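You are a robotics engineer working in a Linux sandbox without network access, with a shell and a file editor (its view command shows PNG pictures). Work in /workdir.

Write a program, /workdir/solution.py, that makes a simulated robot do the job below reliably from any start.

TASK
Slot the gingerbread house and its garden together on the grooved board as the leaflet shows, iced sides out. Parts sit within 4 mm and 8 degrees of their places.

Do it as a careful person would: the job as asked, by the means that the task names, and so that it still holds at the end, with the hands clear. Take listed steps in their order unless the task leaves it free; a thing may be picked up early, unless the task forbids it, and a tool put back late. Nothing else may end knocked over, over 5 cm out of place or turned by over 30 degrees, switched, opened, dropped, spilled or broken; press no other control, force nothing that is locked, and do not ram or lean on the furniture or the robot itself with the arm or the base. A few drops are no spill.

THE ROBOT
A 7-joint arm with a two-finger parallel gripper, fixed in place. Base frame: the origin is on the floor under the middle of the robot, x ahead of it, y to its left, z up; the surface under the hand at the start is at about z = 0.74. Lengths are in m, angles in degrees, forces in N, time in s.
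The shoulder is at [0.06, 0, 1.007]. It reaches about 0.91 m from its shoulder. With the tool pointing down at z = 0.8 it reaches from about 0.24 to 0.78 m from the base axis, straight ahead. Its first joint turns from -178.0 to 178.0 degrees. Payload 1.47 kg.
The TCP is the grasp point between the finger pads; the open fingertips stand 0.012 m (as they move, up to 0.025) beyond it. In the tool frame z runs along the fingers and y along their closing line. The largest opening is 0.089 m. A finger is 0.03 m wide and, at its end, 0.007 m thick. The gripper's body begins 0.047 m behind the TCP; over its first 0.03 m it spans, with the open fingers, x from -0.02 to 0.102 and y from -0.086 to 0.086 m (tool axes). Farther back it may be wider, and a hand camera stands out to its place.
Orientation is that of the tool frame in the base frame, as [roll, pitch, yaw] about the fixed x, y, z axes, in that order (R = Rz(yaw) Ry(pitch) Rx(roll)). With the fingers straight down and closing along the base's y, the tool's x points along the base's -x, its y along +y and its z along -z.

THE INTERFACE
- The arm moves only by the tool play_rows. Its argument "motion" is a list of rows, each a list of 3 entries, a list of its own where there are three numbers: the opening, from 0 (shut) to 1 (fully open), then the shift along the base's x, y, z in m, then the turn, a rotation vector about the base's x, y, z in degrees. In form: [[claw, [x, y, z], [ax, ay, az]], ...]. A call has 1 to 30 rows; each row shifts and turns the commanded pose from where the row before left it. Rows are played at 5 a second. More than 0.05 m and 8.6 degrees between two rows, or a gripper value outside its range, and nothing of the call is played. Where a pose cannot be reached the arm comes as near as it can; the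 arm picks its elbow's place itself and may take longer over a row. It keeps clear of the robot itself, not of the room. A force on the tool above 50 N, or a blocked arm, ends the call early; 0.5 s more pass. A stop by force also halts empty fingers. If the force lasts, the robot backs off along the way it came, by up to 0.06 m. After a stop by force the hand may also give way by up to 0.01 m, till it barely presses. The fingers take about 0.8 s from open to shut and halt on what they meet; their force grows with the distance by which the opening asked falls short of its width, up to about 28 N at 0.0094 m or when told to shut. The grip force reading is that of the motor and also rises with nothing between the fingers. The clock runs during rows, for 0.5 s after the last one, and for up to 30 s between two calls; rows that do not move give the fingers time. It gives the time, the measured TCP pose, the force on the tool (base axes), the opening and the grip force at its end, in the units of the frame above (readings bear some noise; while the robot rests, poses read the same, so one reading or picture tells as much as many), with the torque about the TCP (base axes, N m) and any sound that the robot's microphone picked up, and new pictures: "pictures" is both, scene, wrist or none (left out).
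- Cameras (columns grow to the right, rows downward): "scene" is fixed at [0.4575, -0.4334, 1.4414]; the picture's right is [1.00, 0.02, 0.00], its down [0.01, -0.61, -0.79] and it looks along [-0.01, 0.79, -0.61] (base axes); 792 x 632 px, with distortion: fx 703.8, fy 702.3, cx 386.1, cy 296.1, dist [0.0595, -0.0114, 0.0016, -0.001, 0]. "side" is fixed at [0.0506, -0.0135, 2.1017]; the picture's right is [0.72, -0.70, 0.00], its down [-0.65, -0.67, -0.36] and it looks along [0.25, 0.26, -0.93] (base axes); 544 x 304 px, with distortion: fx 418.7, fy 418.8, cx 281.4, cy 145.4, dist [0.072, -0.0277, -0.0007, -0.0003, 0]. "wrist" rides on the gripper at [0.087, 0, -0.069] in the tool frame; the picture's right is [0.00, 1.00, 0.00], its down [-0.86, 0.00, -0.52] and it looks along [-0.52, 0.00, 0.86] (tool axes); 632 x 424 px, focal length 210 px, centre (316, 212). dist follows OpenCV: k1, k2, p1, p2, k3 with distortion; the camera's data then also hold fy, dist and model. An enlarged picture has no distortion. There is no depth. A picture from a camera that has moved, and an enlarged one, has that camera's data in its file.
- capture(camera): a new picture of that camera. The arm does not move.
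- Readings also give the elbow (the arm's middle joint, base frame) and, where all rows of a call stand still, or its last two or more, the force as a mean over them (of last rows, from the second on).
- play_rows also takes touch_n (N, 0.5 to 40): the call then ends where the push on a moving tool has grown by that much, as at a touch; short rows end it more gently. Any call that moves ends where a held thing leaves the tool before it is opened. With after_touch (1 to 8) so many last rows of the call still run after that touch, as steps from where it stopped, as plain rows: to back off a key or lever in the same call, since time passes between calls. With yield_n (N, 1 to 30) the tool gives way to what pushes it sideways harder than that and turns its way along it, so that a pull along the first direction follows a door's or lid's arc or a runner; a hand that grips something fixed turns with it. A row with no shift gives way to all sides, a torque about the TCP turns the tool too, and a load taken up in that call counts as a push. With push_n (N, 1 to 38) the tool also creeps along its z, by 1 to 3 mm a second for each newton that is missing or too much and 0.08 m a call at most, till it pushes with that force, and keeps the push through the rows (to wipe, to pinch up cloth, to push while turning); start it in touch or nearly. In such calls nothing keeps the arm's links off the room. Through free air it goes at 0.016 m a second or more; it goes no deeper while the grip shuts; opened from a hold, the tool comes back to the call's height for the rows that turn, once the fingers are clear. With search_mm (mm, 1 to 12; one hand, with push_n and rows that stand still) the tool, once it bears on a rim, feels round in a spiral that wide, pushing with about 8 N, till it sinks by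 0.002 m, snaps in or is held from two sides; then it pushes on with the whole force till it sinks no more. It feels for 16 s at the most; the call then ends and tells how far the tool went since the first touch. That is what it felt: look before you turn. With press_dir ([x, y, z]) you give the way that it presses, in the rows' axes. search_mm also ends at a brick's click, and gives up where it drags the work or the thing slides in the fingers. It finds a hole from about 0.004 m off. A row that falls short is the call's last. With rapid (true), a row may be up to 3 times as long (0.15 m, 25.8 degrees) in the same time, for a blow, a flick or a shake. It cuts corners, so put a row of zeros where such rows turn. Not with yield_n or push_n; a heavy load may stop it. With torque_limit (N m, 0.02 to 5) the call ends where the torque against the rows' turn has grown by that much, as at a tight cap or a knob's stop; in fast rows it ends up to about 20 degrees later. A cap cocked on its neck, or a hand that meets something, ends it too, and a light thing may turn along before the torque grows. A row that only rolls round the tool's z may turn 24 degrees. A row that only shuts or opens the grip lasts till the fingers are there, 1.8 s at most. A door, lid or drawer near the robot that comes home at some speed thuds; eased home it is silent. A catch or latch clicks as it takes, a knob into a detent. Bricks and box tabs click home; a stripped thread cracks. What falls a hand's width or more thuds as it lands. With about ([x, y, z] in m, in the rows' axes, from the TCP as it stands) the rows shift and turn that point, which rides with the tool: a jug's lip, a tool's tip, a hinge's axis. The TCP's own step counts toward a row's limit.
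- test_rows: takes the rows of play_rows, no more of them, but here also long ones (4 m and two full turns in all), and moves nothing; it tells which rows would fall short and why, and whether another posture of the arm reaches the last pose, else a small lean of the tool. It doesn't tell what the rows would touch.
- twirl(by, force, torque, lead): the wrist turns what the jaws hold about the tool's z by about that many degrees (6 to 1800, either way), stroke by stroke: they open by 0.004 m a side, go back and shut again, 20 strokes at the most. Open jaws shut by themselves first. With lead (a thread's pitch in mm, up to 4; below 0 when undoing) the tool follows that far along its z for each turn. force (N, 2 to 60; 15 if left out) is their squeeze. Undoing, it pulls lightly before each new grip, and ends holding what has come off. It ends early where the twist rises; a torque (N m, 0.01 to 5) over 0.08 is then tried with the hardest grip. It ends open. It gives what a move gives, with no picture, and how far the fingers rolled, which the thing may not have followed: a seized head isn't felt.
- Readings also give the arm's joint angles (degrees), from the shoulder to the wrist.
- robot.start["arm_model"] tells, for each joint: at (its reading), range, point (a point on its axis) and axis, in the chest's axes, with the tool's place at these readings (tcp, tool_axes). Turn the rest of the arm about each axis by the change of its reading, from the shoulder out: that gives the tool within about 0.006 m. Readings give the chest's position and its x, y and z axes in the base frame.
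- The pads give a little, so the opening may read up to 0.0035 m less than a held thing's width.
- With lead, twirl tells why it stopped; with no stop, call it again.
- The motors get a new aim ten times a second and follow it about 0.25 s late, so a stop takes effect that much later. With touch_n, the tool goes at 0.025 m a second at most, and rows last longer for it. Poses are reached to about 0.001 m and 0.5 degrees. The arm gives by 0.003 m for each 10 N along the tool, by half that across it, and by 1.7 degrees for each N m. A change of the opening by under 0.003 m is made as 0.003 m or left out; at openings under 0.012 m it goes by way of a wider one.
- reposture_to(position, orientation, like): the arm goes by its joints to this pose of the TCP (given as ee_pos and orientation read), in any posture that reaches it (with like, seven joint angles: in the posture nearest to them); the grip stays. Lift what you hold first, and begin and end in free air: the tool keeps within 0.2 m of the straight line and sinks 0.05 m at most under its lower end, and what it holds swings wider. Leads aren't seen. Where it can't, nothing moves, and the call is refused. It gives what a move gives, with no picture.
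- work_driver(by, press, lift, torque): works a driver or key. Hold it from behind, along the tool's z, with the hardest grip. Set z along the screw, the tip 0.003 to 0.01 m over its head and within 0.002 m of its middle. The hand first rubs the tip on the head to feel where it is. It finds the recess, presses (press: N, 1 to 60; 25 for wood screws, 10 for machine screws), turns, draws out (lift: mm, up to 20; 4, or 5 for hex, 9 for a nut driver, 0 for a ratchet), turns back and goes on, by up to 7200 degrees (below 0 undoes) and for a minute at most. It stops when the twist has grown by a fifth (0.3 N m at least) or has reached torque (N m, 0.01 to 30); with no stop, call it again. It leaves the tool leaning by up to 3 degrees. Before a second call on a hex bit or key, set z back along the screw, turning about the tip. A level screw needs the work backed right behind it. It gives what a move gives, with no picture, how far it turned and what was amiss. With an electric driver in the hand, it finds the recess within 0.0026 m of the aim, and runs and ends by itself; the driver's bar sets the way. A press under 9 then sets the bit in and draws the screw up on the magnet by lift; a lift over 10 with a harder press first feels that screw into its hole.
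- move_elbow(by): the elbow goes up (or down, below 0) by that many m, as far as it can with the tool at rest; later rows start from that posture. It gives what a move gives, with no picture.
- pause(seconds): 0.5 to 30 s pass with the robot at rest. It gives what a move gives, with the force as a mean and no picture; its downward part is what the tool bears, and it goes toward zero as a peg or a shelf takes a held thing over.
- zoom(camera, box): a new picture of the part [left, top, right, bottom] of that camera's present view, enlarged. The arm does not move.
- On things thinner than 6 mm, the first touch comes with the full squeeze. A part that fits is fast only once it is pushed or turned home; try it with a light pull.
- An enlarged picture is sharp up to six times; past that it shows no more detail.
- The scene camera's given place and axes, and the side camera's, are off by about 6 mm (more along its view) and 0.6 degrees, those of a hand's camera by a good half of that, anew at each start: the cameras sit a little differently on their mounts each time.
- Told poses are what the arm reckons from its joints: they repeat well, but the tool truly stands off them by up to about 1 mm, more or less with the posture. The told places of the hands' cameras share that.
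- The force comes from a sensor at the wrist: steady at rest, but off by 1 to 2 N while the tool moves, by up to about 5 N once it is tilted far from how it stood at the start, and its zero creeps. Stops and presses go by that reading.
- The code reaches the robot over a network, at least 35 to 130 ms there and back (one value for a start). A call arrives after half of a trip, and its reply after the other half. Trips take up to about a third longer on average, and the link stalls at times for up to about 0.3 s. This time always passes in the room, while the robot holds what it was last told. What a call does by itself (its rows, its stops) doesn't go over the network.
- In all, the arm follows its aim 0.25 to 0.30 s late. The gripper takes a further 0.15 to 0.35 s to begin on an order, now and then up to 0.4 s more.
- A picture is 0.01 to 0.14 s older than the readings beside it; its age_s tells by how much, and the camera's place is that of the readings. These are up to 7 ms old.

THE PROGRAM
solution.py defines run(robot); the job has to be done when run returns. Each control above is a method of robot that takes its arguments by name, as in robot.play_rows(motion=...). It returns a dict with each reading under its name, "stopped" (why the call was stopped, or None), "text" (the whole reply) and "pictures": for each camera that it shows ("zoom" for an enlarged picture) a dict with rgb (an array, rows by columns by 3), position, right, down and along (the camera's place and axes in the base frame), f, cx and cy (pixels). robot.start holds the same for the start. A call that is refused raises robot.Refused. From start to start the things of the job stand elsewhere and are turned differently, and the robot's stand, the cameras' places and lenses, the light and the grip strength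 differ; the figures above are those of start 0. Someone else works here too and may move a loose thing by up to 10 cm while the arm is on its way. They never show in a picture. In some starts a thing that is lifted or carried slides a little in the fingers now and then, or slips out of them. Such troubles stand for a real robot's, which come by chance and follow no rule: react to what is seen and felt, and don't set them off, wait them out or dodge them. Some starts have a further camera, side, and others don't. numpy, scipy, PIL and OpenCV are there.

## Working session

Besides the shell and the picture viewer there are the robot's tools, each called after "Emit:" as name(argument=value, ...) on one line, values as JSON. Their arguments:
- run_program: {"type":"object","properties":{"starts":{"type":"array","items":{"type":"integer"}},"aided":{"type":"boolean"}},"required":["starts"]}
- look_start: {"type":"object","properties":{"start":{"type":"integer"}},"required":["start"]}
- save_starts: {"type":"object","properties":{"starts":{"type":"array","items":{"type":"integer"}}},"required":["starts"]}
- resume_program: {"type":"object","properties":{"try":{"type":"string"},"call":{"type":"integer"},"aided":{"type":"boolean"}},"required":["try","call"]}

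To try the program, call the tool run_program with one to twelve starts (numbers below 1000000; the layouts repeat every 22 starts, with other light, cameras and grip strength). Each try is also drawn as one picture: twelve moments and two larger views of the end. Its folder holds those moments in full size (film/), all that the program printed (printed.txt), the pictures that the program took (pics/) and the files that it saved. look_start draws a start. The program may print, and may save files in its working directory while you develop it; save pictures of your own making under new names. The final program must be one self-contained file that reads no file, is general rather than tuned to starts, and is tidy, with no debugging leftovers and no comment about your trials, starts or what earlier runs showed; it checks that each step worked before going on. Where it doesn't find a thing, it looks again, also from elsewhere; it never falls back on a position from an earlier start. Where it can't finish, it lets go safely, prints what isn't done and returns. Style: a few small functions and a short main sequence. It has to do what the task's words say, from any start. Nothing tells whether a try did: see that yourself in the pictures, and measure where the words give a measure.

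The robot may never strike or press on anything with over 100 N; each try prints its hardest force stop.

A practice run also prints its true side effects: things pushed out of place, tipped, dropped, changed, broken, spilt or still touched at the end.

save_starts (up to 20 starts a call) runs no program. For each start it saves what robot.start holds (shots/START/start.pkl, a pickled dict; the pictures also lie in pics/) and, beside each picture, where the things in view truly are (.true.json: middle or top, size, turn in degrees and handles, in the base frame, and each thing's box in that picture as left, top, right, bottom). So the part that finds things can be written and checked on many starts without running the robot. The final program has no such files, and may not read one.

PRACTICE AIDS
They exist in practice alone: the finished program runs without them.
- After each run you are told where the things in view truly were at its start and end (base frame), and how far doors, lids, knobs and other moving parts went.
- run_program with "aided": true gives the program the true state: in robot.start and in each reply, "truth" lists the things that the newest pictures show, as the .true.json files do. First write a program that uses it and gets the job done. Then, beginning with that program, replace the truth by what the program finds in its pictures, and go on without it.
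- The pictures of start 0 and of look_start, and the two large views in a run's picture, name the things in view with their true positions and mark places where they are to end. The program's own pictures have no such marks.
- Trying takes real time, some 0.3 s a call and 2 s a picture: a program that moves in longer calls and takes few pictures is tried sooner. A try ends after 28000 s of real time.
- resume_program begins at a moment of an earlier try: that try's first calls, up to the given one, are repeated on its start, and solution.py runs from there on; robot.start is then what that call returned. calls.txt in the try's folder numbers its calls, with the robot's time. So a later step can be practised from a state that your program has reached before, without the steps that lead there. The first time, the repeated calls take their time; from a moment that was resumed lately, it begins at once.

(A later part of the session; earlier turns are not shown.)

```bash
cd /workdir && wc -l src/*.py && cat src/a_model.py src/b_vision.py
```

```text
  210 src/a_model.py
  336 src/b_vision.py
  215 src/c_arm.py
  227 src/d_table.py
  274 src/e_plan.py
  230 src/f_job.py
 1492 total
"""Builds the gingerbread house and its garden on the grooved board, in the leaflet's order.

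Lengths are in mm and angles in degrees; poses are 4 x 4 matrices. A part's frame has its origin
in the middle of its foot, x along it, z up and the iced side toward -y.
"""
import collections
import contextlib
import functools
import heapq
import itertools
import math

import cv2
import numpy as np
from numpy.linalg import inv, norm
from scipy.optimize import least_squares
from scipy.spatial import cKDTree
from scipy.spatial.transform import Rotation


# ---------------------------------------------------------------- geometry

def pose(x=0, y=0, z=0, rx=0, ry=0, rz=0):
    matrix = np.eye(4)
    matrix[:3, :3] = Rotation.from_euler('xyz', [rx, ry, rz], degrees=True).as_matrix()
    matrix[:3, 3] = x, y, z
    return matrix


def moved(matrix, points):
    return np.asarray(points, float) @ matrix[:3, :3].T + matrix[:3, 3]


def shifted(matrix, shift):
    """The pose, or poses, shifted along the base's axes."""
    matrix = matrix.copy()
    matrix[..., :3, 3] += shift
    return matrix


def raised(matrix, height):
    return shifted(matrix, (0, 0, height))


def turn_between(a, b):
    return Rotation.from_matrix(b[:3, :3] @ a[:3, :3].T).as_rotvec(degrees=True)


def turned(matrix, turn, pivot):
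    """The pose turned by a rotation vector about a point of the base frame."""
    spin = np.eye(4)
    spin[:3, :3] = Rotation.from_rotvec(turn, degrees=True).as_matrix()
    spin[:3, 3] = pivot - spin[:3, :3] @ pivot
    return spin @ matrix


def apart(a, b):
    return norm(b[:3, 3] - a[:3, 3]), norm(turn_between(a, b))


def line(a, b, step):
    """Poses from a (left out) to b, at most step mm and 8 degrees apart."""
    shift, turn = b[:3, 3] - a[:3, 3], turn_between(a, b)
    count = max(1, math.ceil(max(norm(shift) / step, norm(turn) / min(8, step))))
    return [shifted(turned(a, turn * t, a[:3, 3]), shift * t) for t in np.arange(1, count + 1) / count]


def prism(outline, low, high, axis=1):
    outline = np.array(outline, float)
    return np.stack([np.insert(outline, axis, low, 1), np.insert(outline, axis, high, 1)])


def box(x0, x1, y0, y1, z0, z1):
    return prism([(x0, y0), (x1, y0), (x1, y1), (x0, y1)], z0, z1, axis=2)


def mirrored(half):
    return half + [(-x, z) for x, z in half[::-1] if x]


def oblong(x, y):
    return [(-x, y), (-x, -y), (x, -y), (x, y), (-x, y)]


def inside(outline, spacing):
    """A grid of points within a flat outline."""
    outline = np.float32(outline)
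    spans = (np.arange(low + spacing / 2, high, spacing) for low, high in zip(outline.min(0), outline.max(0)))
    points = [p for p in itertools.product(*spans) if cv2.pointPolygonTest(outline, np.float32(p), False) > 0]
    return np.reshape(points, (-1, 2))


def skin(solid, spacing):
    """Points spread over the surface of a prism."""
    axis = np.argmax(np.abs(solid[1, 0] - solid[0, 0]))
    flat, (low, high) = np.delete(solid[0], axis, 1), solid[:, 0, axis]
    rim = np.vstack([np.linspace(a, b, int(norm(b - a) // spacing) + 1, endpoint=False)
                     for a, b in zip(flat, np.roll(flat, -1, 0))])
    levels = np.linspace(low, high, max(2, round((high - low) / spacing)))
    return np.vstack([*prism(inside(flat, spacing), low, high, axis), *(np.insert(rim, axis, v, 1) for v in levels)])


# ---------------------------------------------------------------- the kit

THICK = 7
OUTLINES = {
    'gable': mirrored([(62, 0), (62, 56.5), (76.7, 76), (70.6, 82.2), (62, 73.5), (48.3, 87), (46.2, 84.5),
                       (46.2, 40), (37.8, 40), (37.8, 97.4), (0, 135)]),
    'wall': mirrored([(37.8, 0), (37.8, 41), (46.2, 41), (46.2, 0), (65, 0), (65, 78)]),
    'roof': mirrored([(70, 0), (70, 85)]),
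    'short tree': mirrored([(33, 0), (33, 10), (22, 34), (26, 34), (15, 66), (6.2, 66), (4.2, 63), (4.2, 33)]),
    'tall tree': mirrored([(0, 34), (4.2, 34), (4.2, 0), (33, 0), (33, 10), (22, 34), (26, 34), (15, 66), (18, 66),
                           (0, 98)]),
    'fence': mirrored([(32, 0), (32, 30), (24, 38), (16, 30), (8, 38), (0, 30)]),
    'dog': [(-28, 0), (28, 0), (28, 10), (16, 10), (16, 36), (31, 39), (32, 49), (23, 50), (19, 60), (13, 51), (7, 37),
            (-15, 35), (-22, 49), (-28, 46), (-23, 28), (-27, 10)],
    'chimney': mirrored([(0, 14), (14, 0), (18, 0), (18, 42)]),
}
ONE_SIDED = ('gable', 'wall', 'roof')                   # the kinds that are iced on one face only
RACKS = ((315, 53.0, ('fence', 'short tree', 'tall tree', 'wall', 'roof', 'window gable')),    # length, pitch, contents
         (275, 56.25, ('fence', 'dog', 'wall', 'roof', 'door gable')))
GROOVES = ((-45, 67, 63, [(-27, 27)]), (-45, -17, 63, [(-27, 27)]),             # x, y, end stops, rails
           (98, 45, 34, [(-30, -9), (9, 30)]), (100, -50, 29, [(-27, 27)]),
           (-105, -80, 33, [(-27, 27)]), (15, -80, 33, [(-27, 27)]))
HOUSE = pose(-45, 25)
HOOK = (62, 73.5)                       # the notch of a gable in which a roof's lower edge rests
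TABLE_Z = 740
FLAT = (3, 3, 0, 0, 0, 2)               # likely errors (x, y, z, rx, ry, rz) of a thing that stands on the table,
RACKED = (0.5, 0.5, 0, 2, 0, 0.5)       # of a part as it came in its rack,
LOOSE = (5, 1.5, 1.5, 3, 2, 1.5)        # of a part that has been handled,
SURE = (0.3, 0.3, 0.3, 0.3, 0.3, 0.3)   # and of one that has since been seen from all sides


class Thing:
    """Prisms by colour, at a pose that rides with a parent; surround is a line on the bare table round it."""

    def __init__(self, name, solids, local, parent=None, surround=(), spacing=6):
        self.name, self.solids, self.local, self.parent, self.surround = name, solids, local, parent, surround
        self.points = {colour: np.vstack([skin(s, spacing) for s in group]) for colour, group in solids.items()}
        self.cloud = np.vstack([np.zeros((0, 3)), *self.points.values()])
        self.slack, self.grooves = FLAT, []

    @property
    def pose(self):
        return self.local if self.parent is None else self.parent.pose @ self.local

    def hand_over(self, parent, at):
        self.parent, self.local = parent, at if parent is None else inv(parent.pose) @ at


def make_part(name, local, parent=None):
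    kind = 'gable' if 'gable' in name else name
    half = 12 if kind == 'chimney' else THICK / 2
    solids = {'brown': [prism(OUTLINES[kind], -half, half)]}
    if kind == 'chimney':
        solids['icing'] = [box(-17, 17, -11, 11, 42, 43.5)]
    part = Thing(name, solids, local, parent, oblong(30, 24))
    part.kind, part.slack = kind, RACKED if parent else FLAT
    part.middle = np.array([0, 0, np.max(OUTLINES[kind], 0)[1] / 2])
    part.span = 150 + 2 * part.middle[2]            # how much a close picture of it shows
    part.missed = []                    # grips that failed where it now lies
    return part


def flattened(part, at):
    """The pose that a part takes when it comes to lie flat on the table."""
    axes = at[:3, :3].T if part.kind == 'chimney' else at[:3, 1:2].T
    turn = Rotation.align_vectors([(0, 0, 1)], [max((*axes, *-axes), key=lambda axis: axis[2])])[0]
    at = turned(at, turn.as_rotvec(degrees=True), moved(at, part.middle))
    return raised(at, TABLE_Z - moved(at, part.cloud)[:, 2].min())


def settle(part):
    """Takes a part's measured pose as sure; one that lies all but flat on the table is taken to lie quite flat."""
    part.slack, flat = SURE, flattened(part, part.pose)
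    if norm(moved(flat - part.pose, part.middle)) < 2.2 and apart(flat, part.pose)[1] < 8:
        part.hand_over(None, flat)


def rail(side, gap, width, height):
    return np.array([(gap, 0), (gap + width, 0), (gap + width, height), (gap + 2, height), (gap, height - 2.6)]) * (side, 1)


def make_board():
    rails = []
    for (x, y, stop, spans), side in itertools.product(GROOVES, (1, -1)):
        rails += [prism(rail(side, 4, 4, 8.8) + (y, 0), x + a, x + b, axis=0) for a, b in spans]
        rails.append(prism(rail(side, stop, 4, 7) + (x, 0), y - 6, y + 6))
    plate = mirrored([(145, -100), (150, -95), (150, 95), (145, 100)])
    solids = {'green': rails, 'white': [prism(plate, -8, 0, axis=2)]}
    board = Thing('board', solids, pose(z=TABLE_Z + 10), surround=oblong(162, 112), spacing=10)
    board.grooves = [(pose(x, y), stop) for x, y, stop, _ in GROOVES]
    return board


def make_rack(length, pitch, names):
    places = pitch * (np.arange(len(names)) - (len(names) - 1) / 2)
    rails = [prism(rail(side, 4.5, 5, 12) + (y, 0), -50, 50, axis=0) for y in places for side in (1, -1)]
    solids = {'wood': [box(-55, 55, -length / 2, length / 2, -7, 0), *rails]}
    rack = Thing('rack', solids, pose(z=TABLE_Z + 8), surround=oblong(80, length / 2 + 12), spacing=10)
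    rack.grooves = [(pose(y=y), 100) for y in places]
    return [rack] + [make_part(name, pose(y=y), rack) for y, name in zip(places, names)]


def make_leaflet():
    sheet = prism([(0, 0), (2, 0), (143, 265), (141, 265)], -210, 210, axis=0)
    surround = [(-230, 30), (-230, -15), (0, -15), (230, -15), (230, 30)]
    return Thing('leaflet', {'white': [sheet]}, pose(z=TABLE_Z), surround=surround, spacing=15)


# ---------------------------------------------------------------- vision

LAYERS = ('icing', 'brown', 'green', 'wood', 'white')       # each is taken to hide those after it


def ramp(value, low, high):
    return np.clip((value - low) / (high - low), 0, 1)


def colour_maps(rgb):
    """How well each pixel fits each material, from 0 to 1."""
    smooth = cv2.GaussianBlur(rgb, (0, 0), 0.8) + 4
    red, blue = np.log(smooth[..., 0] / smooth[..., 1]), np.log(smooth[..., 2] / smooth[..., 1])
    brown = ramp(red + 0.6 * blue, 0.02, 0.14) * ramp(red, 0.2, 0.35)
    table = ramp(blue - red, 0.04, 0.2) * ramp(blue, -0.12, -0.02)
    white = (1 - table) * ramp(np.hypot(red, blue), 0.34, 0.2) * ramp(smooth[..., 1], 55, 95)
    return {'brown': brown, 'table': table, 'white': white, 'icing': white,
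            'green': ramp(-red - blue, 0.2, 0.55) * ramp(-red, 0.05, 0.2),
            'wood': (1 - brown) * ramp(-blue, 0.12, 0.28) * ramp(red, 0, 0.1)}


def told_pose(picture):
    matrix = np.eye(4)
    matrix[:3] = np.stack([picture[key] for key in ('right', 'down', 'along', 'position')], 1) * (1, 1, 1, 1000)
    return matrix


class View:
    """A picture by a camera that rides on a carrier; blockers are convex solids that hide things from it."""

    def __init__(self, picture, camera, carrier, blockers):
        self.rgb = picture['rgb'].astype(np.float32)
        self.maps = colour_maps(self.rgb)
        self.focal = np.array([picture['f'], picture.get('fy', picture['f'])])
        self.centre = np.array([picture['cx'], picture['cy']]) - 0.5
        self.radial = picture.get('dist', (0, 0))[:2]
        self.size = np.array(self.rgb.shape[1::-1])
        self.camera, self.carrier, self.blockers = camera, carrier, blockers

    @property
    def pose(self):
        return self.carrier @ self.camera.local

    def project(self, frame, points):
        """Pixels of points given in a frame; what lies behind the camera falls far outside."""
        seen = moved(inv(self.pose) @ frame, points)
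        flat = seen[..., :2] / np.maximum(seen[..., 2:], 1)
        square = np.minimum((flat ** 2).sum(-1, keepdims=True), 1.5)
        return flat * (1 + self.radial[0] * square + self.radial[1] * square ** 2) * self.focal + self.centre

    def facing(self, thing):
        """The direction from a thing to the camera, in the thing's axes."""
        toward = moved(inv(thing.pose), self.pose[:3, 3])
        return toward / norm(toward)

    def covered(self, things=()):
        """Mask of what the hand and these things hide."""
        mask = np.zeros(self.size[::-1], np.uint8)
        solids = [moved(thing.pose, solid) for thing in things for group in thing.solids.values() for solid in group]
        for solid in self.blockers + solids:
            pixels = self.project(np.eye(4), solid.reshape(-1, 3)).clip(-9e4, 9e4)
            cv2.fillConvexPoly(mask, cv2.convexHull(pixels.astype(np.int32)), 1)
        return mask


def sample(image, pixels, border=cv2.BORDER_REPLICATE):
    pixels = pixels.astype(np.float32)
    return cv2.remap(image, pixels[..., 0], pixels[..., 1], cv2.INTER_LINEAR, borderMode=border)


def contour(view, frame, solid, mask):
    """Paints a prism into the mask. Returns points on its contour and the contour's normals in the picture."""
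    corners = view.project(frame, solid)
    if np.abs(corners).max() > 9e3:
        return np.zeros((0, 3)), np.zeros((0, 2))
    count = solid.shape[1]
    i = np.arange(count)
    j = (i + 1) % count
    faces = [corners[0], corners[1, ::-1], *np.stack([corners[0, j], corners[0, i], corners[1, i], corners[1, j]], 1)]
    for face in faces:
        cv2.fillPoly(mask, [np.round(face * 16).astype(np.int32)], 1, shift=4)
    facing = np.array([cv2.contourArea(face.astype(np.float32), True) > 0 for face in faces])
    sides = facing[2:]
    a, b = np.vstack([np.c_[i, j][sides != facing[0]], np.c_[i, j][sides != facing[1]] + count,
                      np.c_[j, j + count][sides != sides[j]]]).T
    corners, solid = corners.reshape(-1, 2), solid.reshape(-1, 3)
    along = corners[b] - corners[a]
    counts = np.minimum((norm(along, axis=1) + 1) // 5, 200).astype(int)
    edge = np.repeat(np.arange(len(a)), counts)
    t = ((np.arange(len(edge)) - np.repeat(np.cumsum(counts) - counts, counts) + 0.5) / counts[edge])[:, None]
    normals = along[edge, ::-1] * (1, -1) / norm(along[edge], axis=1, keepdims=True)
    return solid[a[edge]] * (1 - t) + solid[b[edge]] * t, normals


def outlines(view, things):
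    """Yields (thing, colour, points, pixels, outward normals) where a thing should border on another colour."""
    hidden = view.covered()
    for colour in LAYERS:
        mask = np.zeros_like(hidden)
        found = [(thing, [contour(view, thing.pose, solid, mask) for solid in thing.solids[colour]])
                 for thing in things if colour in thing.solids and (colour != 'icing' or view.facing(thing)[2] > 0.2)]
        blocked = cv2.dilate(hidden, np.ones((7, 7), np.uint8))
        for thing, pieces in found:
            points, normals = (np.vstack(column) for column in zip(*pieces))
            pixels = view.project(thing.pose, points)
            keep = ((pixels > 6) & (pixels < view.size - 7)).all(1)
            if colour == 'brown' and thing.parent is not None and thing.parent.grooves:
                keep &= moved(thing.local, points)[:, 2] > 12                    # a foot is behind rails
            if colour == 'white':
                keep &= points[:, 2] > -1                                        # the board's side may lie in shade
            points, pixels, normals = points[keep], pixels[keep], normals[keep]
            at = lambda image, shift: image[tuple(np.round(pixels + shift * normals).astype(int).T[::-1])].astype(int)
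            outward = (at(mask, -2) - at(mask, 2)) * (1 - at(blocked, 0))
            keep = outward != 0
            if keep.any():
                yield thing, colour, points[keep], pixels[keep], (normals * outward[:, None])[keep]
        hidden |= mask


def find_edges(view, colour, pixels, normals, reach):
    """How far along each normal the colour truly ends, and whether it was seen to."""
    steps = np.arange(-reach - 5, reach + 5.1, 0.5)
    probes = pixels[:, None] + steps[:, None] * normals[:, None]
    fall = cv2.filter2D(sample(view.maps[colour], probes), -1, np.sign(np.arange(6., -7, -1))[None] / 6)
    best = 10 + np.argmax((fall * (1 - 0.3 * (steps / reach) ** 2))[:, 10:-10], 1)
    rows = np.arange(len(pixels))
    window = sample(view.rgb, probes)[rows[:, None], best[:, None] + np.arange(-6, 7)]
    contrast = window[:, :2].mean(1) - window[:, -2:].mean(1)
    slope = np.einsum('nkc,nc->nk', -np.diff(window, axis=1), contrast).clip(0) ** 2
    return steps[best] + slope @ np.arange(-2.75, 3, 0.5) / (slope.sum(1) + 1e-9), fall[rows, best] > 0.35


def fit(views, things, freedom, reaches=(12, 6, 3)):
    """Moves the things in freedom ({thing: likely x, y, z, rx, ry, rz}) till the outlines meet the pictures.

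    Returns for each thing the share of its outline that was met; of a hidden thing, 0.4."""
    first = {thing: thing.local for thing in freedom}
    scale = np.concatenate([np.array(likely, float) for likely in freedom.values()])
    free = scale > 0
    watched = [thing for thing in things if thing in freedom or thing.parent in freedom]

    def errors(guess, matches):
        steps = np.zeros(len(scale))
        steps[free] = guess * scale[free]
        for thing, step in zip(freedom, steps.reshape(-1, 6)):
            thing.local = first[thing] @ pose(*step)
        return [((view.project(thing.pose, points) - goals) * normals).sum(1)
                for view, thing, points, goals, normals in matches]

    def costs(guess, matches, softness):
        miss = np.concatenate(errors(guess, matches) + [np.zeros(0)]) / softness
        return np.r_[np.sign(miss) * np.sqrt(np.log1p(miss ** 2)), guess * 1.5]

    guess = np.zeros(free.sum())
    for reach in reaches:
        matches, expected, met = [], dict.fromkeys(things, 0), dict.fromkeys(things, 0)
        for view in views:
            for thing, colour, points, pixels, normals in outlines(view, things):
                if thing in watched:
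                    unit = max(1, 0.85 * view.focal[0] / norm((thing.pose - view.pose)[:3, 3]))      # a pixel, or a mm
                    shift, seen = find_edges(view, colour, pixels, normals, reach * unit)
                    shift += 0.45 * unit * (colour == 'brown')                  # its rim is too dark to count
                    goals = pixels + shift[:, None] * normals
                    matches.append((view, thing, points[seen], goals[seen], normals[seen] / unit))
                    expected[thing] += len(points)
        guess = least_squares(costs, guess, args=(matches, max(0.7, reach / 5)), max_nfev=10).x
        for match, miss in zip(matches, errors(guess, matches)):
            met[match[1]] += (np.abs(miss) < 1.5).sum()
    return {thing: (met[thing] + 4) / (expected[thing] + 10) for thing in watched}


def clues(family):
    """Flat layers (colour, height, points) of a thing and its riders, and of the bare table round it."""
    root = family[0]
    layers = {}
    for thing in family:
        for colour, points in thing.points.items():
            points = moved(inv(root.pose) @ thing.pose, points)
            points = points[(points[:, 2] < 140) & ((points[:, 2] > 0) | (colour != 'brown'))]
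            band = np.ceil(points[:, 2] / 20)
            for level in np.unique(band):
                layers.setdefault((colour, level), []).append(points[band == level])
    found = [(colour, root.pose[2, 3] + np.vstack(group)[:, 2].mean(), np.vstack(group)[:, :2])
             for (colour, _), group in layers.items()]
    ring = np.vstack([np.linspace(a, b, 15) for a, b in zip(root.surround, root.surround[1:])])
    return found + [('table', TABLE_Z, ring)]


def level_grid(centre, radius, cell):
    span = np.arange(-radius, radius, cell)
    return np.concatenate(np.meshgrid(centre[0] + span, centre[1] + span, [0]), axis=2)


def survey_map(views, images, weights, grid, height):
    """The weighted mean, over the views, of what their images show at a level grid."""
    pixels = [view.project(pose(z=height), grid) for view in views]
    total = sum(sample(i * w, p, cv2.BORDER_CONSTANT) for i, w, p in zip(images, weights, pixels))
    return total / (0.3 + sum(sample(w, p, cv2.BORDER_CONSTANT) for w, p in zip(weights, pixels)))


def search(family, views, centre, radius, cell, known):
    """Tries every place and heading on the table round centre, passing over what is known. Gives the best pose."""
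    layers = clues(family)
    half = int(max(norm(points, axis=1).max() for _, _, points in layers) / cell) + 2
    grid = level_grid(centre, radius + half * cell, cell)
    clear = [1 - view.covered(known).astype(np.float32) for view in views]
    evidence = [survey_map(views, [view.maps[colour] for view in views], clear, grid, z) for colour, z, _ in layers]
    best = (0, family[0].pose)
    for heading in range(0, 360, 5):
        scores = {}
        for (colour, _, points), layer in zip(layers, evidence):
            kernel = np.zeros((2 * half + 1, 2 * half + 1), np.float32)
            cells = np.round(points @ pose(rz=heading)[:2, :2].T / cell).astype(int) + half
            np.add.at(kernel, tuple(cells.T[::-1]), 1 / len(points))
            scores.setdefault(colour, []).append(cv2.filter2D(layer, -1, kernel, borderType=cv2.BORDER_CONSTANT))
        total = np.prod([np.mean(group, 0) + 0.3 * (colour == 'green') for colour, group in scores.items()], 0)
        total *= norm(grid[..., :2] - centre[:2], axis=2) < radius
        at = np.unravel_index(total.argmax(), total.shape)
        if total[at] > best[0]:
            best = (total[at], pose(*grid[at][:2], family[0].pose[2, 3], rz=heading))
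    return best[1]


def stray(view, known, corners):
    """A map of gingerbread that nothing known explains: 1 there, -1 elsewhere, 0 where it cannot be told."""
    pixels = np.dstack(np.meshgrid(*map(np.arange, view.size)))
    rays = np.insert((pixels - view.centre) / view.focal, 2, 1, axis=2) @ view.pose[:3, :3].T
    edges = np.insert(corners, 2, TABLE_Z, 1) - view.pose[:3, 3]
    sides = np.cross(edges, np.roll(edges, -1, 0))
    on_top = (rays @ sides.T * (sides @ edges.mean(0)) > 0).all(2)                # the floor may be brown too
    blocked = cv2.dilate(view.covered(known), np.ones((5, 5), np.uint8))
    return np.minimum(2 * view.maps['brown'] - 1, on_top) * (1 - blocked)


def sightings(views, maps, centre):
    """Places where the views' maps agree on stray gingerbread, the largest first."""
    grid = level_grid(centre, 600, 6)
    heights = TABLE_Z + np.arange(6, 180, 12)
    maps = [cv2.dilate(image, np.ones((5, 5), np.uint8)) for image in maps]      # so that mere slivers meet too
    votes = np.array([sum(sample(image, view.project(pose(z=z), grid), cv2.BORDER_CONSTANT)
                          for view, image in zip(views, maps)) - (z - TABLE_Z) / 400 for z in heights])
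    score = cv2.GaussianBlur((votes.max(0) - 1.2).clip(0), (0, 0), 3)
    while score.max() > 0.04:
        at = np.unravel_index(score.argmax(), score.shape)
        yield grid[at] + (0, 0, heights[votes[:, at[0], at[1]].argmax()])
        score *= norm(grid - grid[at], axis=2) > 100


def surface(part):
    """Points strewn over a part's brown surface, about its middle, with their normals."""
    random = np.random.default_rng(0)
    outline, half = np.array(OUTLINES[part.kind], float), part.cloud[:, 1].max()
    along = np.roll(outline, -1, 0) - outline
    rim = np.vstack([np.linspace((*a, *step), (*a + step, *step), round(norm(step) * half / 2), endpoint=False)
                     for a, step in zip(outline, along) if 'icing' not in part.solids or a[1] + step[1] / 2 < 42])
    outward = rim[:, :1:-1] * (1, -1) * np.sign(cv2.contourArea(np.float32(outline), True))
    spots = [np.c_[np.insert(rim[:, :2], 1, random.uniform(-half, half, len(rim)), 1), np.insert(outward, 1, 0, 1)]]
    spots += [[(x, side * half, z, 0, side, 0) for x, z in inside(outline, 2)] for side in (1, -1)]
    spots = random.choice(np.vstack(spots), 300, replace=False)
    return spots[:, :3] - part.middle, spots[:, 3:] / norm(spots[:, 3:], axis=1, keepdims=True)


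def coverage(points, normals, turns, places, views, maps):
    """How much stray gingerbread a surface covers at each of many poses, less what else it covers."""
    spread, total = points @ turns.transpose(0, 2, 1) + places[:, None], 0
    for view, image in zip(views, maps):
        toward = np.einsum('ni,nij->nj', view.pose[:3, 3] - places, turns)
        areas = (toward @ normals.T).clip(0) / norm(toward, axis=1, keepdims=True) ** 3
        total += (areas * sample(image, view.project(np.eye(4), spread), cv2.BORDER_CONSTANT)).sum(1)
    return total


def is_stray(part, at, views, maps):
    """Whether a fair share of what a part would cover at a pose is stray gingerbread."""
    covered = functools.partial(coverage, *surface(part), at[None, :3, :3], moved(at, [part.middle]), views)
    return covered([image.clip(0) for image in maps]) > 0.12 * covered([np.ones_like(image) for image in maps])


def tumble(part, views, maps, centre):
    """Tries a part every way round near centre. Gives a few distinct poses that cover most stray gingerbread."""
    random = np.random.default_rng(0)
    points, normals = surface(part)

    def judge(turns, places):
        places[:, 2] = np.maximum(places[:, 2], TABLE_Z - (turns[:, 2] @ points.T).min(1))
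        return coverage(points, normals, turns, places, views, maps)

    angles = random.uniform(-180, 180, (3000, 3))
    angles[:2000, :2] = random.choice((-90, 0, 90, 180), (2000, 2))
    turns = Rotation.from_euler('yxz', angles, degrees=True).as_matrix()
    places = centre + random.normal(size=(3000, 3)) * (15, 15, 30)
    scores = judge(turns, places)
    for size in np.geomspace(14, 1.5, 7):
        for _ in range(6 + int(40 / size)):
            steps = random.normal(size=(len(scores), 6)) * size * random.random((len(scores), 1))
            new = Rotation.from_rotvec(steps[:, 3:], degrees=True).as_matrix() @ turns, places + steps[:, :3]
            new_scores = judge(*new)
            better = new_scores > scores
            turns[better], places[better], scores[better] = new[0][better], new[1][better], new_scores[better]
        best = np.argsort(-scores)[:int(0.55 * len(scores))]
        turns, places, scores = turns[best], places[best], scores[best]
    distinct = []
    for turn, place in zip(turns, places):
        at = np.vstack([np.c_[turn, place - turn @ part.middle], (0, 0, 0, 1)])
        if all(max(apart(at, other)) > 12 for other in distinct):
            distinct.append(at)
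    return distinct[:8]


def lookalikes(part):
    """The turns about its middle after which a part fills about the same space."""
    if part.kind == 'chimney':
        turns = [pose(rx=rx) @ pose(ry=ry) @ pose(rz=rz) for rx, ry in ((0, 0), (0, 90), (0, 180), (0, 270), (90, 0), (270, 0))
                 for rz in (0, 90)]
    else:
        turns = [pose(rx=180), pose(ry=180), pose(rz=180)]
    return [pose(*part.middle) @ turn @ pose(*-part.middle) for turn in turns]


def iced_behind(part, views, others):
    """How much the views speak for the icing being on a part's +y face; below zero, they speak for its -y face."""
    patch = np.stack(np.meshgrid(np.arange(-30, 30, 0.5), 0, np.arange(22, 60, 0.5)), -1)[0]
    evidence = 0
    for view in views:
        toward = moved(inv(part.pose), view.pose[:3, 3]) - part.middle
        side = np.sign(toward[1])
        pixels = view.project(part.pose, patch + (0, side * THICK / 2, 0))
        before = [other for other in others if moved(inv(part.pose) @ other.pose, other.middle)[1] * side > 0]
        clear = sample(1 - cv2.dilate(view.covered(before), np.ones((9, 9), np.uint8)), pixels, cv2.BORDER_CONSTANT) > 0
        if clear.any():
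            green = sample(view.rgb[..., 1], pixels)[clear]
            iced = (green > 1.5 * np.median(green)).mean()
            evidence += side * (iced - 0.045) * clear.mean() * (toward[1] / norm(toward)) ** 2
    return evidence
```

```bash
cd /workdir && cat src/c_arm.py src/d_table.py
```

```text
# ---------------------------------------------------------------- the arm

SHOULDER = np.array([60, 0, 1007])
STRETCH = 632                           # the most that is asked of the arm, from shoulder to wrist
OPEN, TIP = 89, 24.5                    # the jaws' largest opening; shut fingertips beyond the TCP
DOWN = pose(rx=180)


class Trouble(Exception):
    """The job cannot go on."""


class Mishap(Exception):
    """A move went wrong, and may be tried again."""


def tip_at(opening):
    """How far the fingertips stand beyond the TCP; they swing on an arc."""
    return math.sqrt(52 ** 2 - (opening / 2 - 10) ** 2) - 27


def hand_boxes(opening):
    """The hand as boxes (x0, x1, y0, y1, z0, z1) in the tool frame; the last two are its camera."""
    half, tip, link = opening / 2, tip_at(opening), 55 + 0.35 * opening
    finger = [(-16, 16, half, half + 7, tip - 40, tip), (-8, 8, half + 7, half + 14, -14, tip - 10),
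              (-14, 14, half, half + 17, -47, -14)]
    return np.array(finger + [(x0, x1, -y1, -y0, z0, z1) for x0, x1, y0, y1, z0, z1 in finger] + [
        (-7, 7, -link, link, -65, -38), (-27, 27, -53, 53, -70, -48), (-38, 38, -53, 53, -150, -70),
        (-58, -35, -20, 20, -120, -82), (-45, 45, -45, 45, -300, -150),
        (37, 90, -7, 7, -135, -90), (76, 110, -13, 13, -100, -66)])


def posture(tools):
    """How far the arm is stretched, and how far its last joint is rolled, at these poses."""
    x, y, z = np.einsum('...i,...ij->j...', tools[..., :3, 3] - 247 * tools[..., :3, 2] - SHOULDER, tools[..., :3, :3])
    return np.hypot(z, np.hypot(x, y) - 76), np.degrees(np.arctan2(y, x))


def clearance(tool, opening, cloud, floor=TABLE_Z):
    """The gap, up to 30, between the hand or the wrist joint and the nearest of the points, or the table."""
    boxes = hand_boxes(opening)
    points = moved(inv(tool), cloud)
    near = points[(np.abs(points - (25, 0, -140)) < (115, 116, 195)).all(1), None]
    gaps = norm(np.maximum(boxes[:, ::2] - near, near - boxes[:, 1::2]).clip(0), axis=2)
    lowest = np.minimum(boxes[:, ::2] * tool[2, :3], boxes[:, 1::2] * tool[2, :3]).sum(1).min() + tool[2, 3]
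    roll = math.radians(posture(tool)[1])
    wrist = moved(tool, (-76 * math.cos(roll), -76 * math.sin(roll), -247))
    return min(gaps.min(initial=30), lowest - floor, norm(cloud - wrist, axis=1).min(initial=wrist[2] - TABLE_Z) - 58)


def within_reach(tool, pivot):
    """The pose, leant toward the robot about a point of the tool frame as far as the reach needs."""
    pivot = moved(tool, pivot)
    axis = np.cross(pivot - SHOULDER, (0, 0, 1))
    for _ in range(120):
        if posture(tool)[0] <= STRETCH:
            break
        tool = turned(tool, 0.5 * axis / norm(axis), pivot)
    return tool


def to_polar(tool):
    """Bearing, radius and height of a pose, with its roll and its two leans as seen from the first joint."""
    x, y, z = tool[:3, 3] - SHOULDER * (1, 1, 0)
    bearing = math.degrees(math.atan2(y, x))
    axes = (pose(rz=-bearing) @ tool @ DOWN)[:3, :3]
    return np.array([bearing, math.hypot(x, y), z, *Rotation.from_matrix(axes).as_euler('zyx', degrees=True)])


def from_polar(bearing, radius, z, roll=0, lean_in=0, lean_aside=0):
    return (pose(*SHOULDER[:2], rz=bearing) @ pose(radius, 0, z, rx=lean_aside) @ pose(ry=lean_in) @ pose(rz=roll)
            @ DOWN)


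def crossing(start, end, height, pivot):
    """A straight way from above one pose to above another, on which the hand never rolls past its stop."""
    a, b = to_polar(start), to_polar(end)
    count = math.ceil(max(norm((end - start)[:2, 3]) / 30, *np.abs(b - a)[3:] / (7, 5, 5), 1))
    poses = []
    for t in np.linspace(0, 1, count + 1):
        bearing, radius = to_polar(shifted(start, (end - start)[:3, 3] * t))[:2]
        radius = max(radius, min(a[1], b[1], 450))
        poses.append(within_reach(from_polar(bearing, radius, height, *(a + (b - a) * t)[3:]), pivot))
    return poses


def rows_through(start, poses, opening):
    """The rows of a motion through the poses, rounded as the robot takes them, and the poses that they lead to."""
    rows, aims = [], [start]
    for goal in poses:
        shift, turn = (goal - aims[-1])[:3, 3].round(1), turn_between(aims[-1], goal).round(1)
        rows.append([round(opening / OPEN, 2), (shift / 1000).tolist(), turn.tolist()])
        aims.append(shifted(turned(aims[-1], turn, aims[-1][:3, 3]), shift))
    return rows, aims


class Arm:
    """Moves the hand, keeps track of the pose it was last told to take, and takes the pictures."""

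    def __init__(self, robot):
        self.robot, self.opening = robot, 30
        self.load = False               # whether it carries something
        self.hand = Thing('hand', {}, np.eye(4))
        self.take(robot.start)
        self.aim = self.hand.pose
        pictures = robot.start['pictures']
        self.cameras = {'wrist': Thing('camera', {}, inv(self.aim) @ told_pose(pictures['wrist'])),
                        'scene': Thing('camera', {}, told_pose(pictures['scene']))}

    def take(self, reading):
        self.hand.local = pose(*np.multiply(reading['ee_pos'], 1000), *reading['orientation'])
        self.width, self.joints = reading['width'] * 1000, reading['joint angles']
        self.gripping = self.width > 3 and reading['grasp_force'] > 2

    def follow(self, poses, settle=2, **options):
        """Goes through the poses. Returns False if something stopped the hand on the way."""
        poses = list(poses)
        poses += [poses[-1] if poses else self.aim] * settle
        for first in range(0, len(poses), 30):
            rows, aims = rows_through(self.aim, poses[first:first + 30], self.opening)
            reading = self.robot.play_rows(motion=rows, **options)
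            self.take(reading)
            self.aim = aims[-1]
            stopped = reading['stopped'] or 'out of reach' * ('out of reach' in reading['text'])
            if 'line' in stopped:
                passed = [p for a, b in zip(aims, aims[1:]) for p in line(a, b, 0.25)]
                self.aim = min(passed, key=lambda p: sum(apart(p, self.hand.pose)))
            elif stopped:
                self.aim = self.hand.pose
            if self.load and not self.gripping:
                self.load = False
                raise Mishap('it slipped out of the fingers')
            if stopped:
                return False
        return True

    def move(self, goal, step=10, **options):
        return self.follow(line(self.aim, goal, step), **options)

    def press(self, poses, force, **options):
        """Goes through the poses, at whatever height keeps up a downward force."""
        self.follow(poses, settle=0, push_n=force, press_dir=[0, 0, -1], **options)
        self.aim = raised(self.hand.pose, -0.55 * force)                        # the arm gives by that much

    def set_jaws(self, opening):
        self.opening = min(opening, OPEN)
        if not self.follow([], settle=3):
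            self.follow([], settle=3)

    def glide(self, goal, pivot=(0, 0, TIP), step=10, **options):
        """A straight move, leaning where the reach needs it."""
        return self.through([within_reach(stop, pivot) for stop in line(self.aim, goal, step)], **options)

    def through(self, stops, **options):
        return self.follow([p for a, b in zip([self.aim] + stops, stops) for p in line(a, b, 45)], **options)

    def route(self, start, goal, height, pivot=(0, 0, TIP)):
        """Up to the height, across, and down to the goal."""
        height = max(height, start[2, 3], goal[2, 3])
        up, down = ([within_reach(stop, pivot) for stop in line(end, raised(end, height - end[2, 3]), 30)]
                    for end in (start, goal))
        return up + crossing(start, goal, height, pivot)[1:-1] + down[::-1] + [within_reach(goal, pivot)]

    def travel(self, goal, height, pivot=(0, 0, TIP)):
        if not self.through(self.route(self.aim, goal, height, pivot)):
            self.reposture()
            if not self.through(self.route(self.aim, goal, height, pivot)):
                raise Mishap('the hand was stopped on its way')
        drift = (self.hand.pose - self.aim)[:3, 3]                              # the reckoning is put right by it
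        self.aim = shifted(self.aim, drift - 0.75 * drift.clip(-1, 1))

    def can_go(self, first, second):
        """Whether the arm can get to one pose and from there to another."""
        stops = [self.route(a, b, max(a[2, 3], b[2, 3]) + 60) for a, b in ((self.aim, first), (first, second))]
        poses = [way[int(i)] for way in stops for i in np.linspace(0, len(way) - 1, 15)]
        return 'would fall short' not in self.robot.test_rows(motion=rows_through(self.aim, poses, self.opening)[0])

    def reposture(self):
        """Goes high up and brings the arm back to its usual posture, as far as that can be done."""
        bearing, _, height, roll = to_polar(self.aim)[:4]
        goal = from_polar(bearing, 490, max(height, 1080), np.clip(roll, -150, 150))
        angles = Rotation.from_matrix(goal[:3, :3]).as_euler('xyz', degrees=True)
        if not self.through(self.route(self.aim, goal, 1080)):
            with contextlib.suppress(self.robot.Refused):
                self.take(self.robot.move_elbow(by=0.3))
            self.through(self.route(self.aim, goal, 1080))
        with contextlib.suppress(self.robot.Refused):
            self.take(self.robot.reposture_to(position=(goal[:3, 3] / 1000).tolist(), orientation=angles.tolist(),
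                                              like=[bearing, 0, 0, 110, 0, 50, -roll]))
            self.aim = self.hand.pose

    def untwist(self):
        """Puts the posture right, should a move have flipped the wrist or swung the shoulder round."""
        if abs(self.joints[4]) > 90 or self.joints[5] < -20 or abs(self.joints[2]) > 100:
            self.reposture()

    def view(self, camera, picture):
        blockers = [moved(self.hand.pose, box(*limits)) for limits in hand_boxes(self.width)]
        if camera == 'wrist':
            return View(picture, self.cameras[camera], self.hand.pose, blockers[:-2])
        return View(picture, self.cameras[camera], np.eye(4), blockers)

    def look(self, camera='wrist'):
        return self.view(camera, self.robot.capture(camera=camera)['pictures'][camera])

    def look_closely(self, camera, point, span):
        """An enlarged picture that shows span mm round the point, as far as the camera's view goes."""
        whole = self.view(camera, self.robot.start['pictures'][camera])
        middle = whole.project(np.eye(4), point)
        size = whole.size * np.clip(span * whole.focal[1] / norm(point - whole.pose[:3, 3]) / whole.size[1], 1 / 6, 0.9)
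        corner = np.clip(middle - size / 2, 0, whole.size - size)
        limits = [int(value) for value in (*corner, *(corner + size))]
        return self.view(camera, self.robot.zoom(camera=camera, box=limits)['pictures']['zoom'])


# ---------------------------------------------------------------- what stands where

SEEN = 0.45                             # a thing is there if this share of its outline is met
CLEAR = 0.65                            # and surely so, if this share is
FIXED = (0, 0, 0, 0, 0, 0)
STAND_ERROR = (6, 6, 10, 0.6, 0.6, 0.6)


class Table:
    """The things found so far, and the corners of the table's top."""

    def __init__(self, arm):
        self.arm, self.things = arm, []
        self.board = make_board()
        self.corners = self.walls = np.zeros((0, 3))

    def family(self, root):
        return [root] + [thing for thing in self.things if thing.parent is root]

    def others(self, *left_out):
        return [thing for thing in self.things if thing not in left_out]

    def parts(self, *left_out):
        return [thing for thing in self.others(*left_out) if 'brown' in thing.solids]

    def holders(self):
        return [thing for thing in self.things if thing.grooves]

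    def cloud(self, near, *left_out, radius=330):
        points = np.vstack([self.walls] + [moved(thing.pose, thing.cloud) for thing in self.others(*left_out)])
        return points[norm(points[:, :2] - near[:2, 3], axis=1) < radius]

    def top(self):
        return max([TABLE_Z + 140] + [moved(thing.pose, thing.cloud)[:, 2].max()
                                      for thing in self.things if thing.name != 'leaflet'])

    def overview(self, bearing, spread, radius=450):
        """Pictures of the table from high up, to both sides of the bearing."""
        side = 1 if to_polar(self.arm.aim)[0] > bearing else -1
        views = []
        for offset in (side * spread, 0, -side * spread):
            self.arm.travel(from_polar(bearing + offset, radius, 1050, lean_in=5 - radius / 10), 1050)
            views.append(self.arm.look())
        return views

    def look_round(self, point, span=None, spread=130):
        """Pictures of a point from four sides; with a span, enlarged ones."""
        bearing, radius = to_polar(pose(*point))[:2]
        height = self.top() + 90
        cloud = self.cloud(pose(*point), radius=600)
        views = []
        for aside, out in ((spread, 0), (0, 0.7 * spread), (-spread, 0), (0, -0.7 * spread)):
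            for inward in (110, 160, 210, 260):
                reach = np.clip(radius + out - inward, 330, 620)
                eye = from_polar(bearing + math.degrees(aside / radius) * (1.4 - inward / 275), reach, height,
                                 lean_in=max(out / 7 - 18, (300 - reach) / 5))
                if clearance(eye, self.arm.opening, cloud) > 29:
                    break
            self.arm.through(self.arm.route(self.arm.aim, eye, height))
            views.append(self.arm.look_closely('wrist', point, span) if span else self.arm.look())
        return views

    def recognise(self, root, views, centre, radius, freedom=()):
        """Searches the pictures for a thing that stands on the table. Tells whether its outline is truly there."""
        family, before = self.family(root), root.local
        passed_over = self.others(*family)
        small = root.name == 'chimney'
        for _ in range(3 if small else 1):
            found, fits = search(family, views, centre, radius, min(5 if small else 8, radius / 25), passed_over), []
            for turn in (0, 45, 90, 135) if small else (0,):
                root.local = found @ pose(rz=turn)
                met = fit(views, self.things, {root: (8, 8, 0, 0, 0, 20 if small else 6), **dict(freedom)},
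                          (8, 5, 3) if small else (14, 7, 4, 3))
                fits.append((np.median(list(met.values())), root.local))
            share, root.local = max(fits, key=lambda tried: tried[0])
            if share > SEEN:
                return True
            passed_over.append(Thing('decoy', root.solids, root.pose))
        root.local = before
        return False

    def find(self, family, views, centre, radius, freedom=()):
        """Adds a thing, looking again from other places until it is found."""
        self.things = self.others(*family) + family
        for elsewhere in ((45, 330), (15, 450), (65, 400), None):
            if self.recognise(family[0], views, centre, radius, freedom):
                return
            if elsewhere:
                views = self.overview(to_polar(pose(*centre))[0], *elsewhere)
        raise Trouble(f'the {family[0].name} was not found')

    def map_top(self, views):
        """Finds the corners of the table's top, and takes there to be walls at its far edges."""
        grid = level_grid(self.board.pose[:3, 3], 900, 10)
        clear = [1 - view.covered(self.things).astype(np.float32) for view in views]
        bare = survey_map(views, [view.maps['table'] for view in views], clear, grid, TABLE_Z) > 0.45
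        _, patches = cv2.connectedComponents(cv2.morphologyEx(np.uint8(bare), cv2.MORPH_OPEN, np.ones((5, 5), np.uint8)))
        things = self.cloud(self.board.pose, radius=900)[:, :2]
        beside = patches[cKDTree(things).query(grid[..., :2], distance_upper_bound=40)[0] < 40]
        points = np.vstack([grid[np.isin(patches, beside[beside > 0]), :2], things])
        self.corners = cv2.boxPoints(cv2.minAreaRect(points.astype(np.float32)))
        self.walls = np.array([(*foot, z) for a, b in zip(self.corners, np.roll(self.corners, -1, 0))
                               if a[0] * b[1] > a[1] * b[0] for foot in np.linspace(a, b, int(norm(b - a) / 25))
                               for z in range(TABLE_Z, 1300, 25)])

    def survey(self):
        """Finds everything, and measures on the board how the cameras truly sit."""
        arm, board = self.arm, self.board
        first = [arm.view(camera, arm.robot.start['pictures'][camera]) for camera in arm.cameras]
        mount = {arm.cameras['wrist']: (4, 4, 5, 0.5, 0.5, 0.5)}
        board.local = search([board], first, (450, 0), 750, 8, [])
        views = self.overview(to_polar(board.pose)[0], 30)
        scene = arm.look('scene')
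        self.find([board], views + [scene], board.pose[:3, 3], 300, {**mount, arm.cameras['scene']: STAND_ERROR})
        bearing, radius = to_polar(board.pose)[:2]
        near = []
        for roll in (-120, -40, 40, 120):
            arm.travel(from_polar(bearing, radius - 30, 930, roll), 930)
            near.append(arm.look())
        fit(views + near, [board], {board: (8, 8, 0.7, 0.2, 0.2, 4), **mount}, (12, 6, 3, 3))
        centre = board.pose[:3, 3]
        for rack in RACKS:
            self.find(make_rack(*rack), views, centre, 560)
        self.find([make_leaflet()], views, centre, 400)
        self.find([make_part('chimney', pose(z=TABLE_Z))], views, centre, 650)
        roots = {thing: FIXED for thing in self.things if thing.parent is None}
        fit([scene], self.things, {arm.cameras['scene']: STAND_ERROR, **roots}, (16, 8, 3, 3))
        self.map_top(views + near)

    def measure(self, thing, views):
        """Fits a thing, and what it stands in, to pictures. Gives the share of its outline that was met."""
        before = {member: member.local for member in (thing.parent, thing) if member}
        share, best = 0, before
        for reaches in ((3, 3), (12, 6, 3)):
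            met = fit(views, self.things, {member: member.slack for member in before}, reaches)[thing]
            if met > share * 1.15:
                share, best = met, {member: member.local for member in before} if met > SEEN else before
            for member in before:
                member.local = before[member]
        for member in before:
            member.local = best[member]
        return share

    def track(self, thing):
        """Measures a thing from where the hand is. If it is gone, finds it anew and returns False."""
        views = [self.arm.look()]
        root = thing.parent or thing
        if self.measure(thing, views) > SEEN:
            return True
        if root.grooves and self.measure(root, views) < SEEN:
            self.find(self.family(root), views, root.pose[:3, 3], 130)
        elif not thing.grooves and (thing.slack != FLAT or not self.recognise(thing, views, thing.pose[:3, 3], 130)):
            self.locate(thing)
        return False

    def confirm(self, part):
        """Takes a close look. Tells whether a part is about where it is thought to be, and measures it if so."""
        views = self.look_round(moved(part.pose, part.middle), part.span, 110)
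        part.slack = LOOSE
        if self.measure(part, views) < CLEAR:
            return False
        settle(part)
        return True

    def best_fit(self, part, views, guesses):
        """The share of its outline that is met, and the pose, where a part fits best near one of the guesses."""
        before, fits = part.pose, []
        for guess in guesses:
            part.hand_over(part.parent, guess)
            fits.append((fit(views, self.things, {part: (6, 4, 4, 5, 5, 5)}, (16, 8, 4))[part], part.pose))
        part.hand_over(part.parent, before)
        return max(fits, key=lambda tried: tried[0])

    def explain(self, part, views, maps, place, guesses):
        """The share of its outline that is met, and the pose, where a part best explains what is seen at a place."""
        slid = [guess @ pose(x) for guess in guesses for x in (0, -12, 12) if norm(moved(guess, part.middle) - place) < 90]
        share, found = self.best_fit(part, views, slid + tumble(part, views, maps, place))
        other = self.best_fit(part, views, [found @ turn for turn in lookalikes(part)])
        share, found = other if other[0] > share + 0.03 else (share, found)
        twin = any(norm(moved(thing.pose, part.middle) - moved(found, part.middle)) < 15
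                   for thing in self.others(part) if thing.name == part.name)
        return share if is_stray(part, found, views, maps) and not twin else 0, found

    def locate(self, part, *guesses):
        """Finds a part, whichever way it lies; the guesses are poses that it may well have. Gives the wide views."""
        guesses = [part.pose, *guesses]
        known = self.others(part, *self.holders())
        for centre, spread in ((moved(part.pose, part.middle), 130), (self.board.pose[:3, 3], 280)):
            views = self.look_round(centre, None, spread)
            maps = [stray(view, known, self.corners) for view in views]
            places = list(itertools.islice(sightings(views, maps, centre), 3))
            fits = [self.explain(part, views, maps, place, guesses) for place in places]
            for (share, rough), place in sorted(zip(fits, places), key=lambda tried: -tried[0][0]):
                if self.identify(part, known, moved(rough, part.middle) if share else place, [rough] + guesses):
                    return views
        for guess in guesses:                   # it may be all but hidden among the others
            part.hand_over(None, guess)
            if self.confirm(part):
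                return views
        self.things.remove(part)
        raise Trouble(f'the {part.name} was not found again')

    def identify(self, part, known, place, guesses):
        """Takes a close look at what lies at a place. Tells whether it is the part, and measures it if so."""
        views = self.look_round(place, part.span)
        share, found = self.explain(part, views, [stray(view, known, self.corners) for view in views], place, guesses)
        if share < CLEAR:
            return False
        before = part.pose
        part.hand_over(None, found)
        if part.kind in ONE_SIDED:
            unturned = min(apart(before, found @ pose(rz=turn))[1] for turn in (0, 180)) < 20
            if iced_behind(part, views, self.parts(part)) > 0.025 * unturned * (found[:3, 1] @ before[:3, 1]):
                part.local = found @ pose(rz=180)
        settle(part)
        return True

    def review(self, parts, views):
        """Finds anew those of the parts that the views show to have been pushed or knocked away."""
        for part in parts:
            share = fit(views, self.things, {part: (0.1,) * 6}, (4,))[part]
            better, guess = self.best_fit(part, views, [part.pose @ pose(x) for x in (0, -20, 20)])
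            gone, pushed = share < 0.3 and better < SEEN, better > share + 0.15 and max(apart(guess, part.pose)) > 5
            if (gone or pushed) and not self.confirm(part):
                self.locate(part, guess)
```

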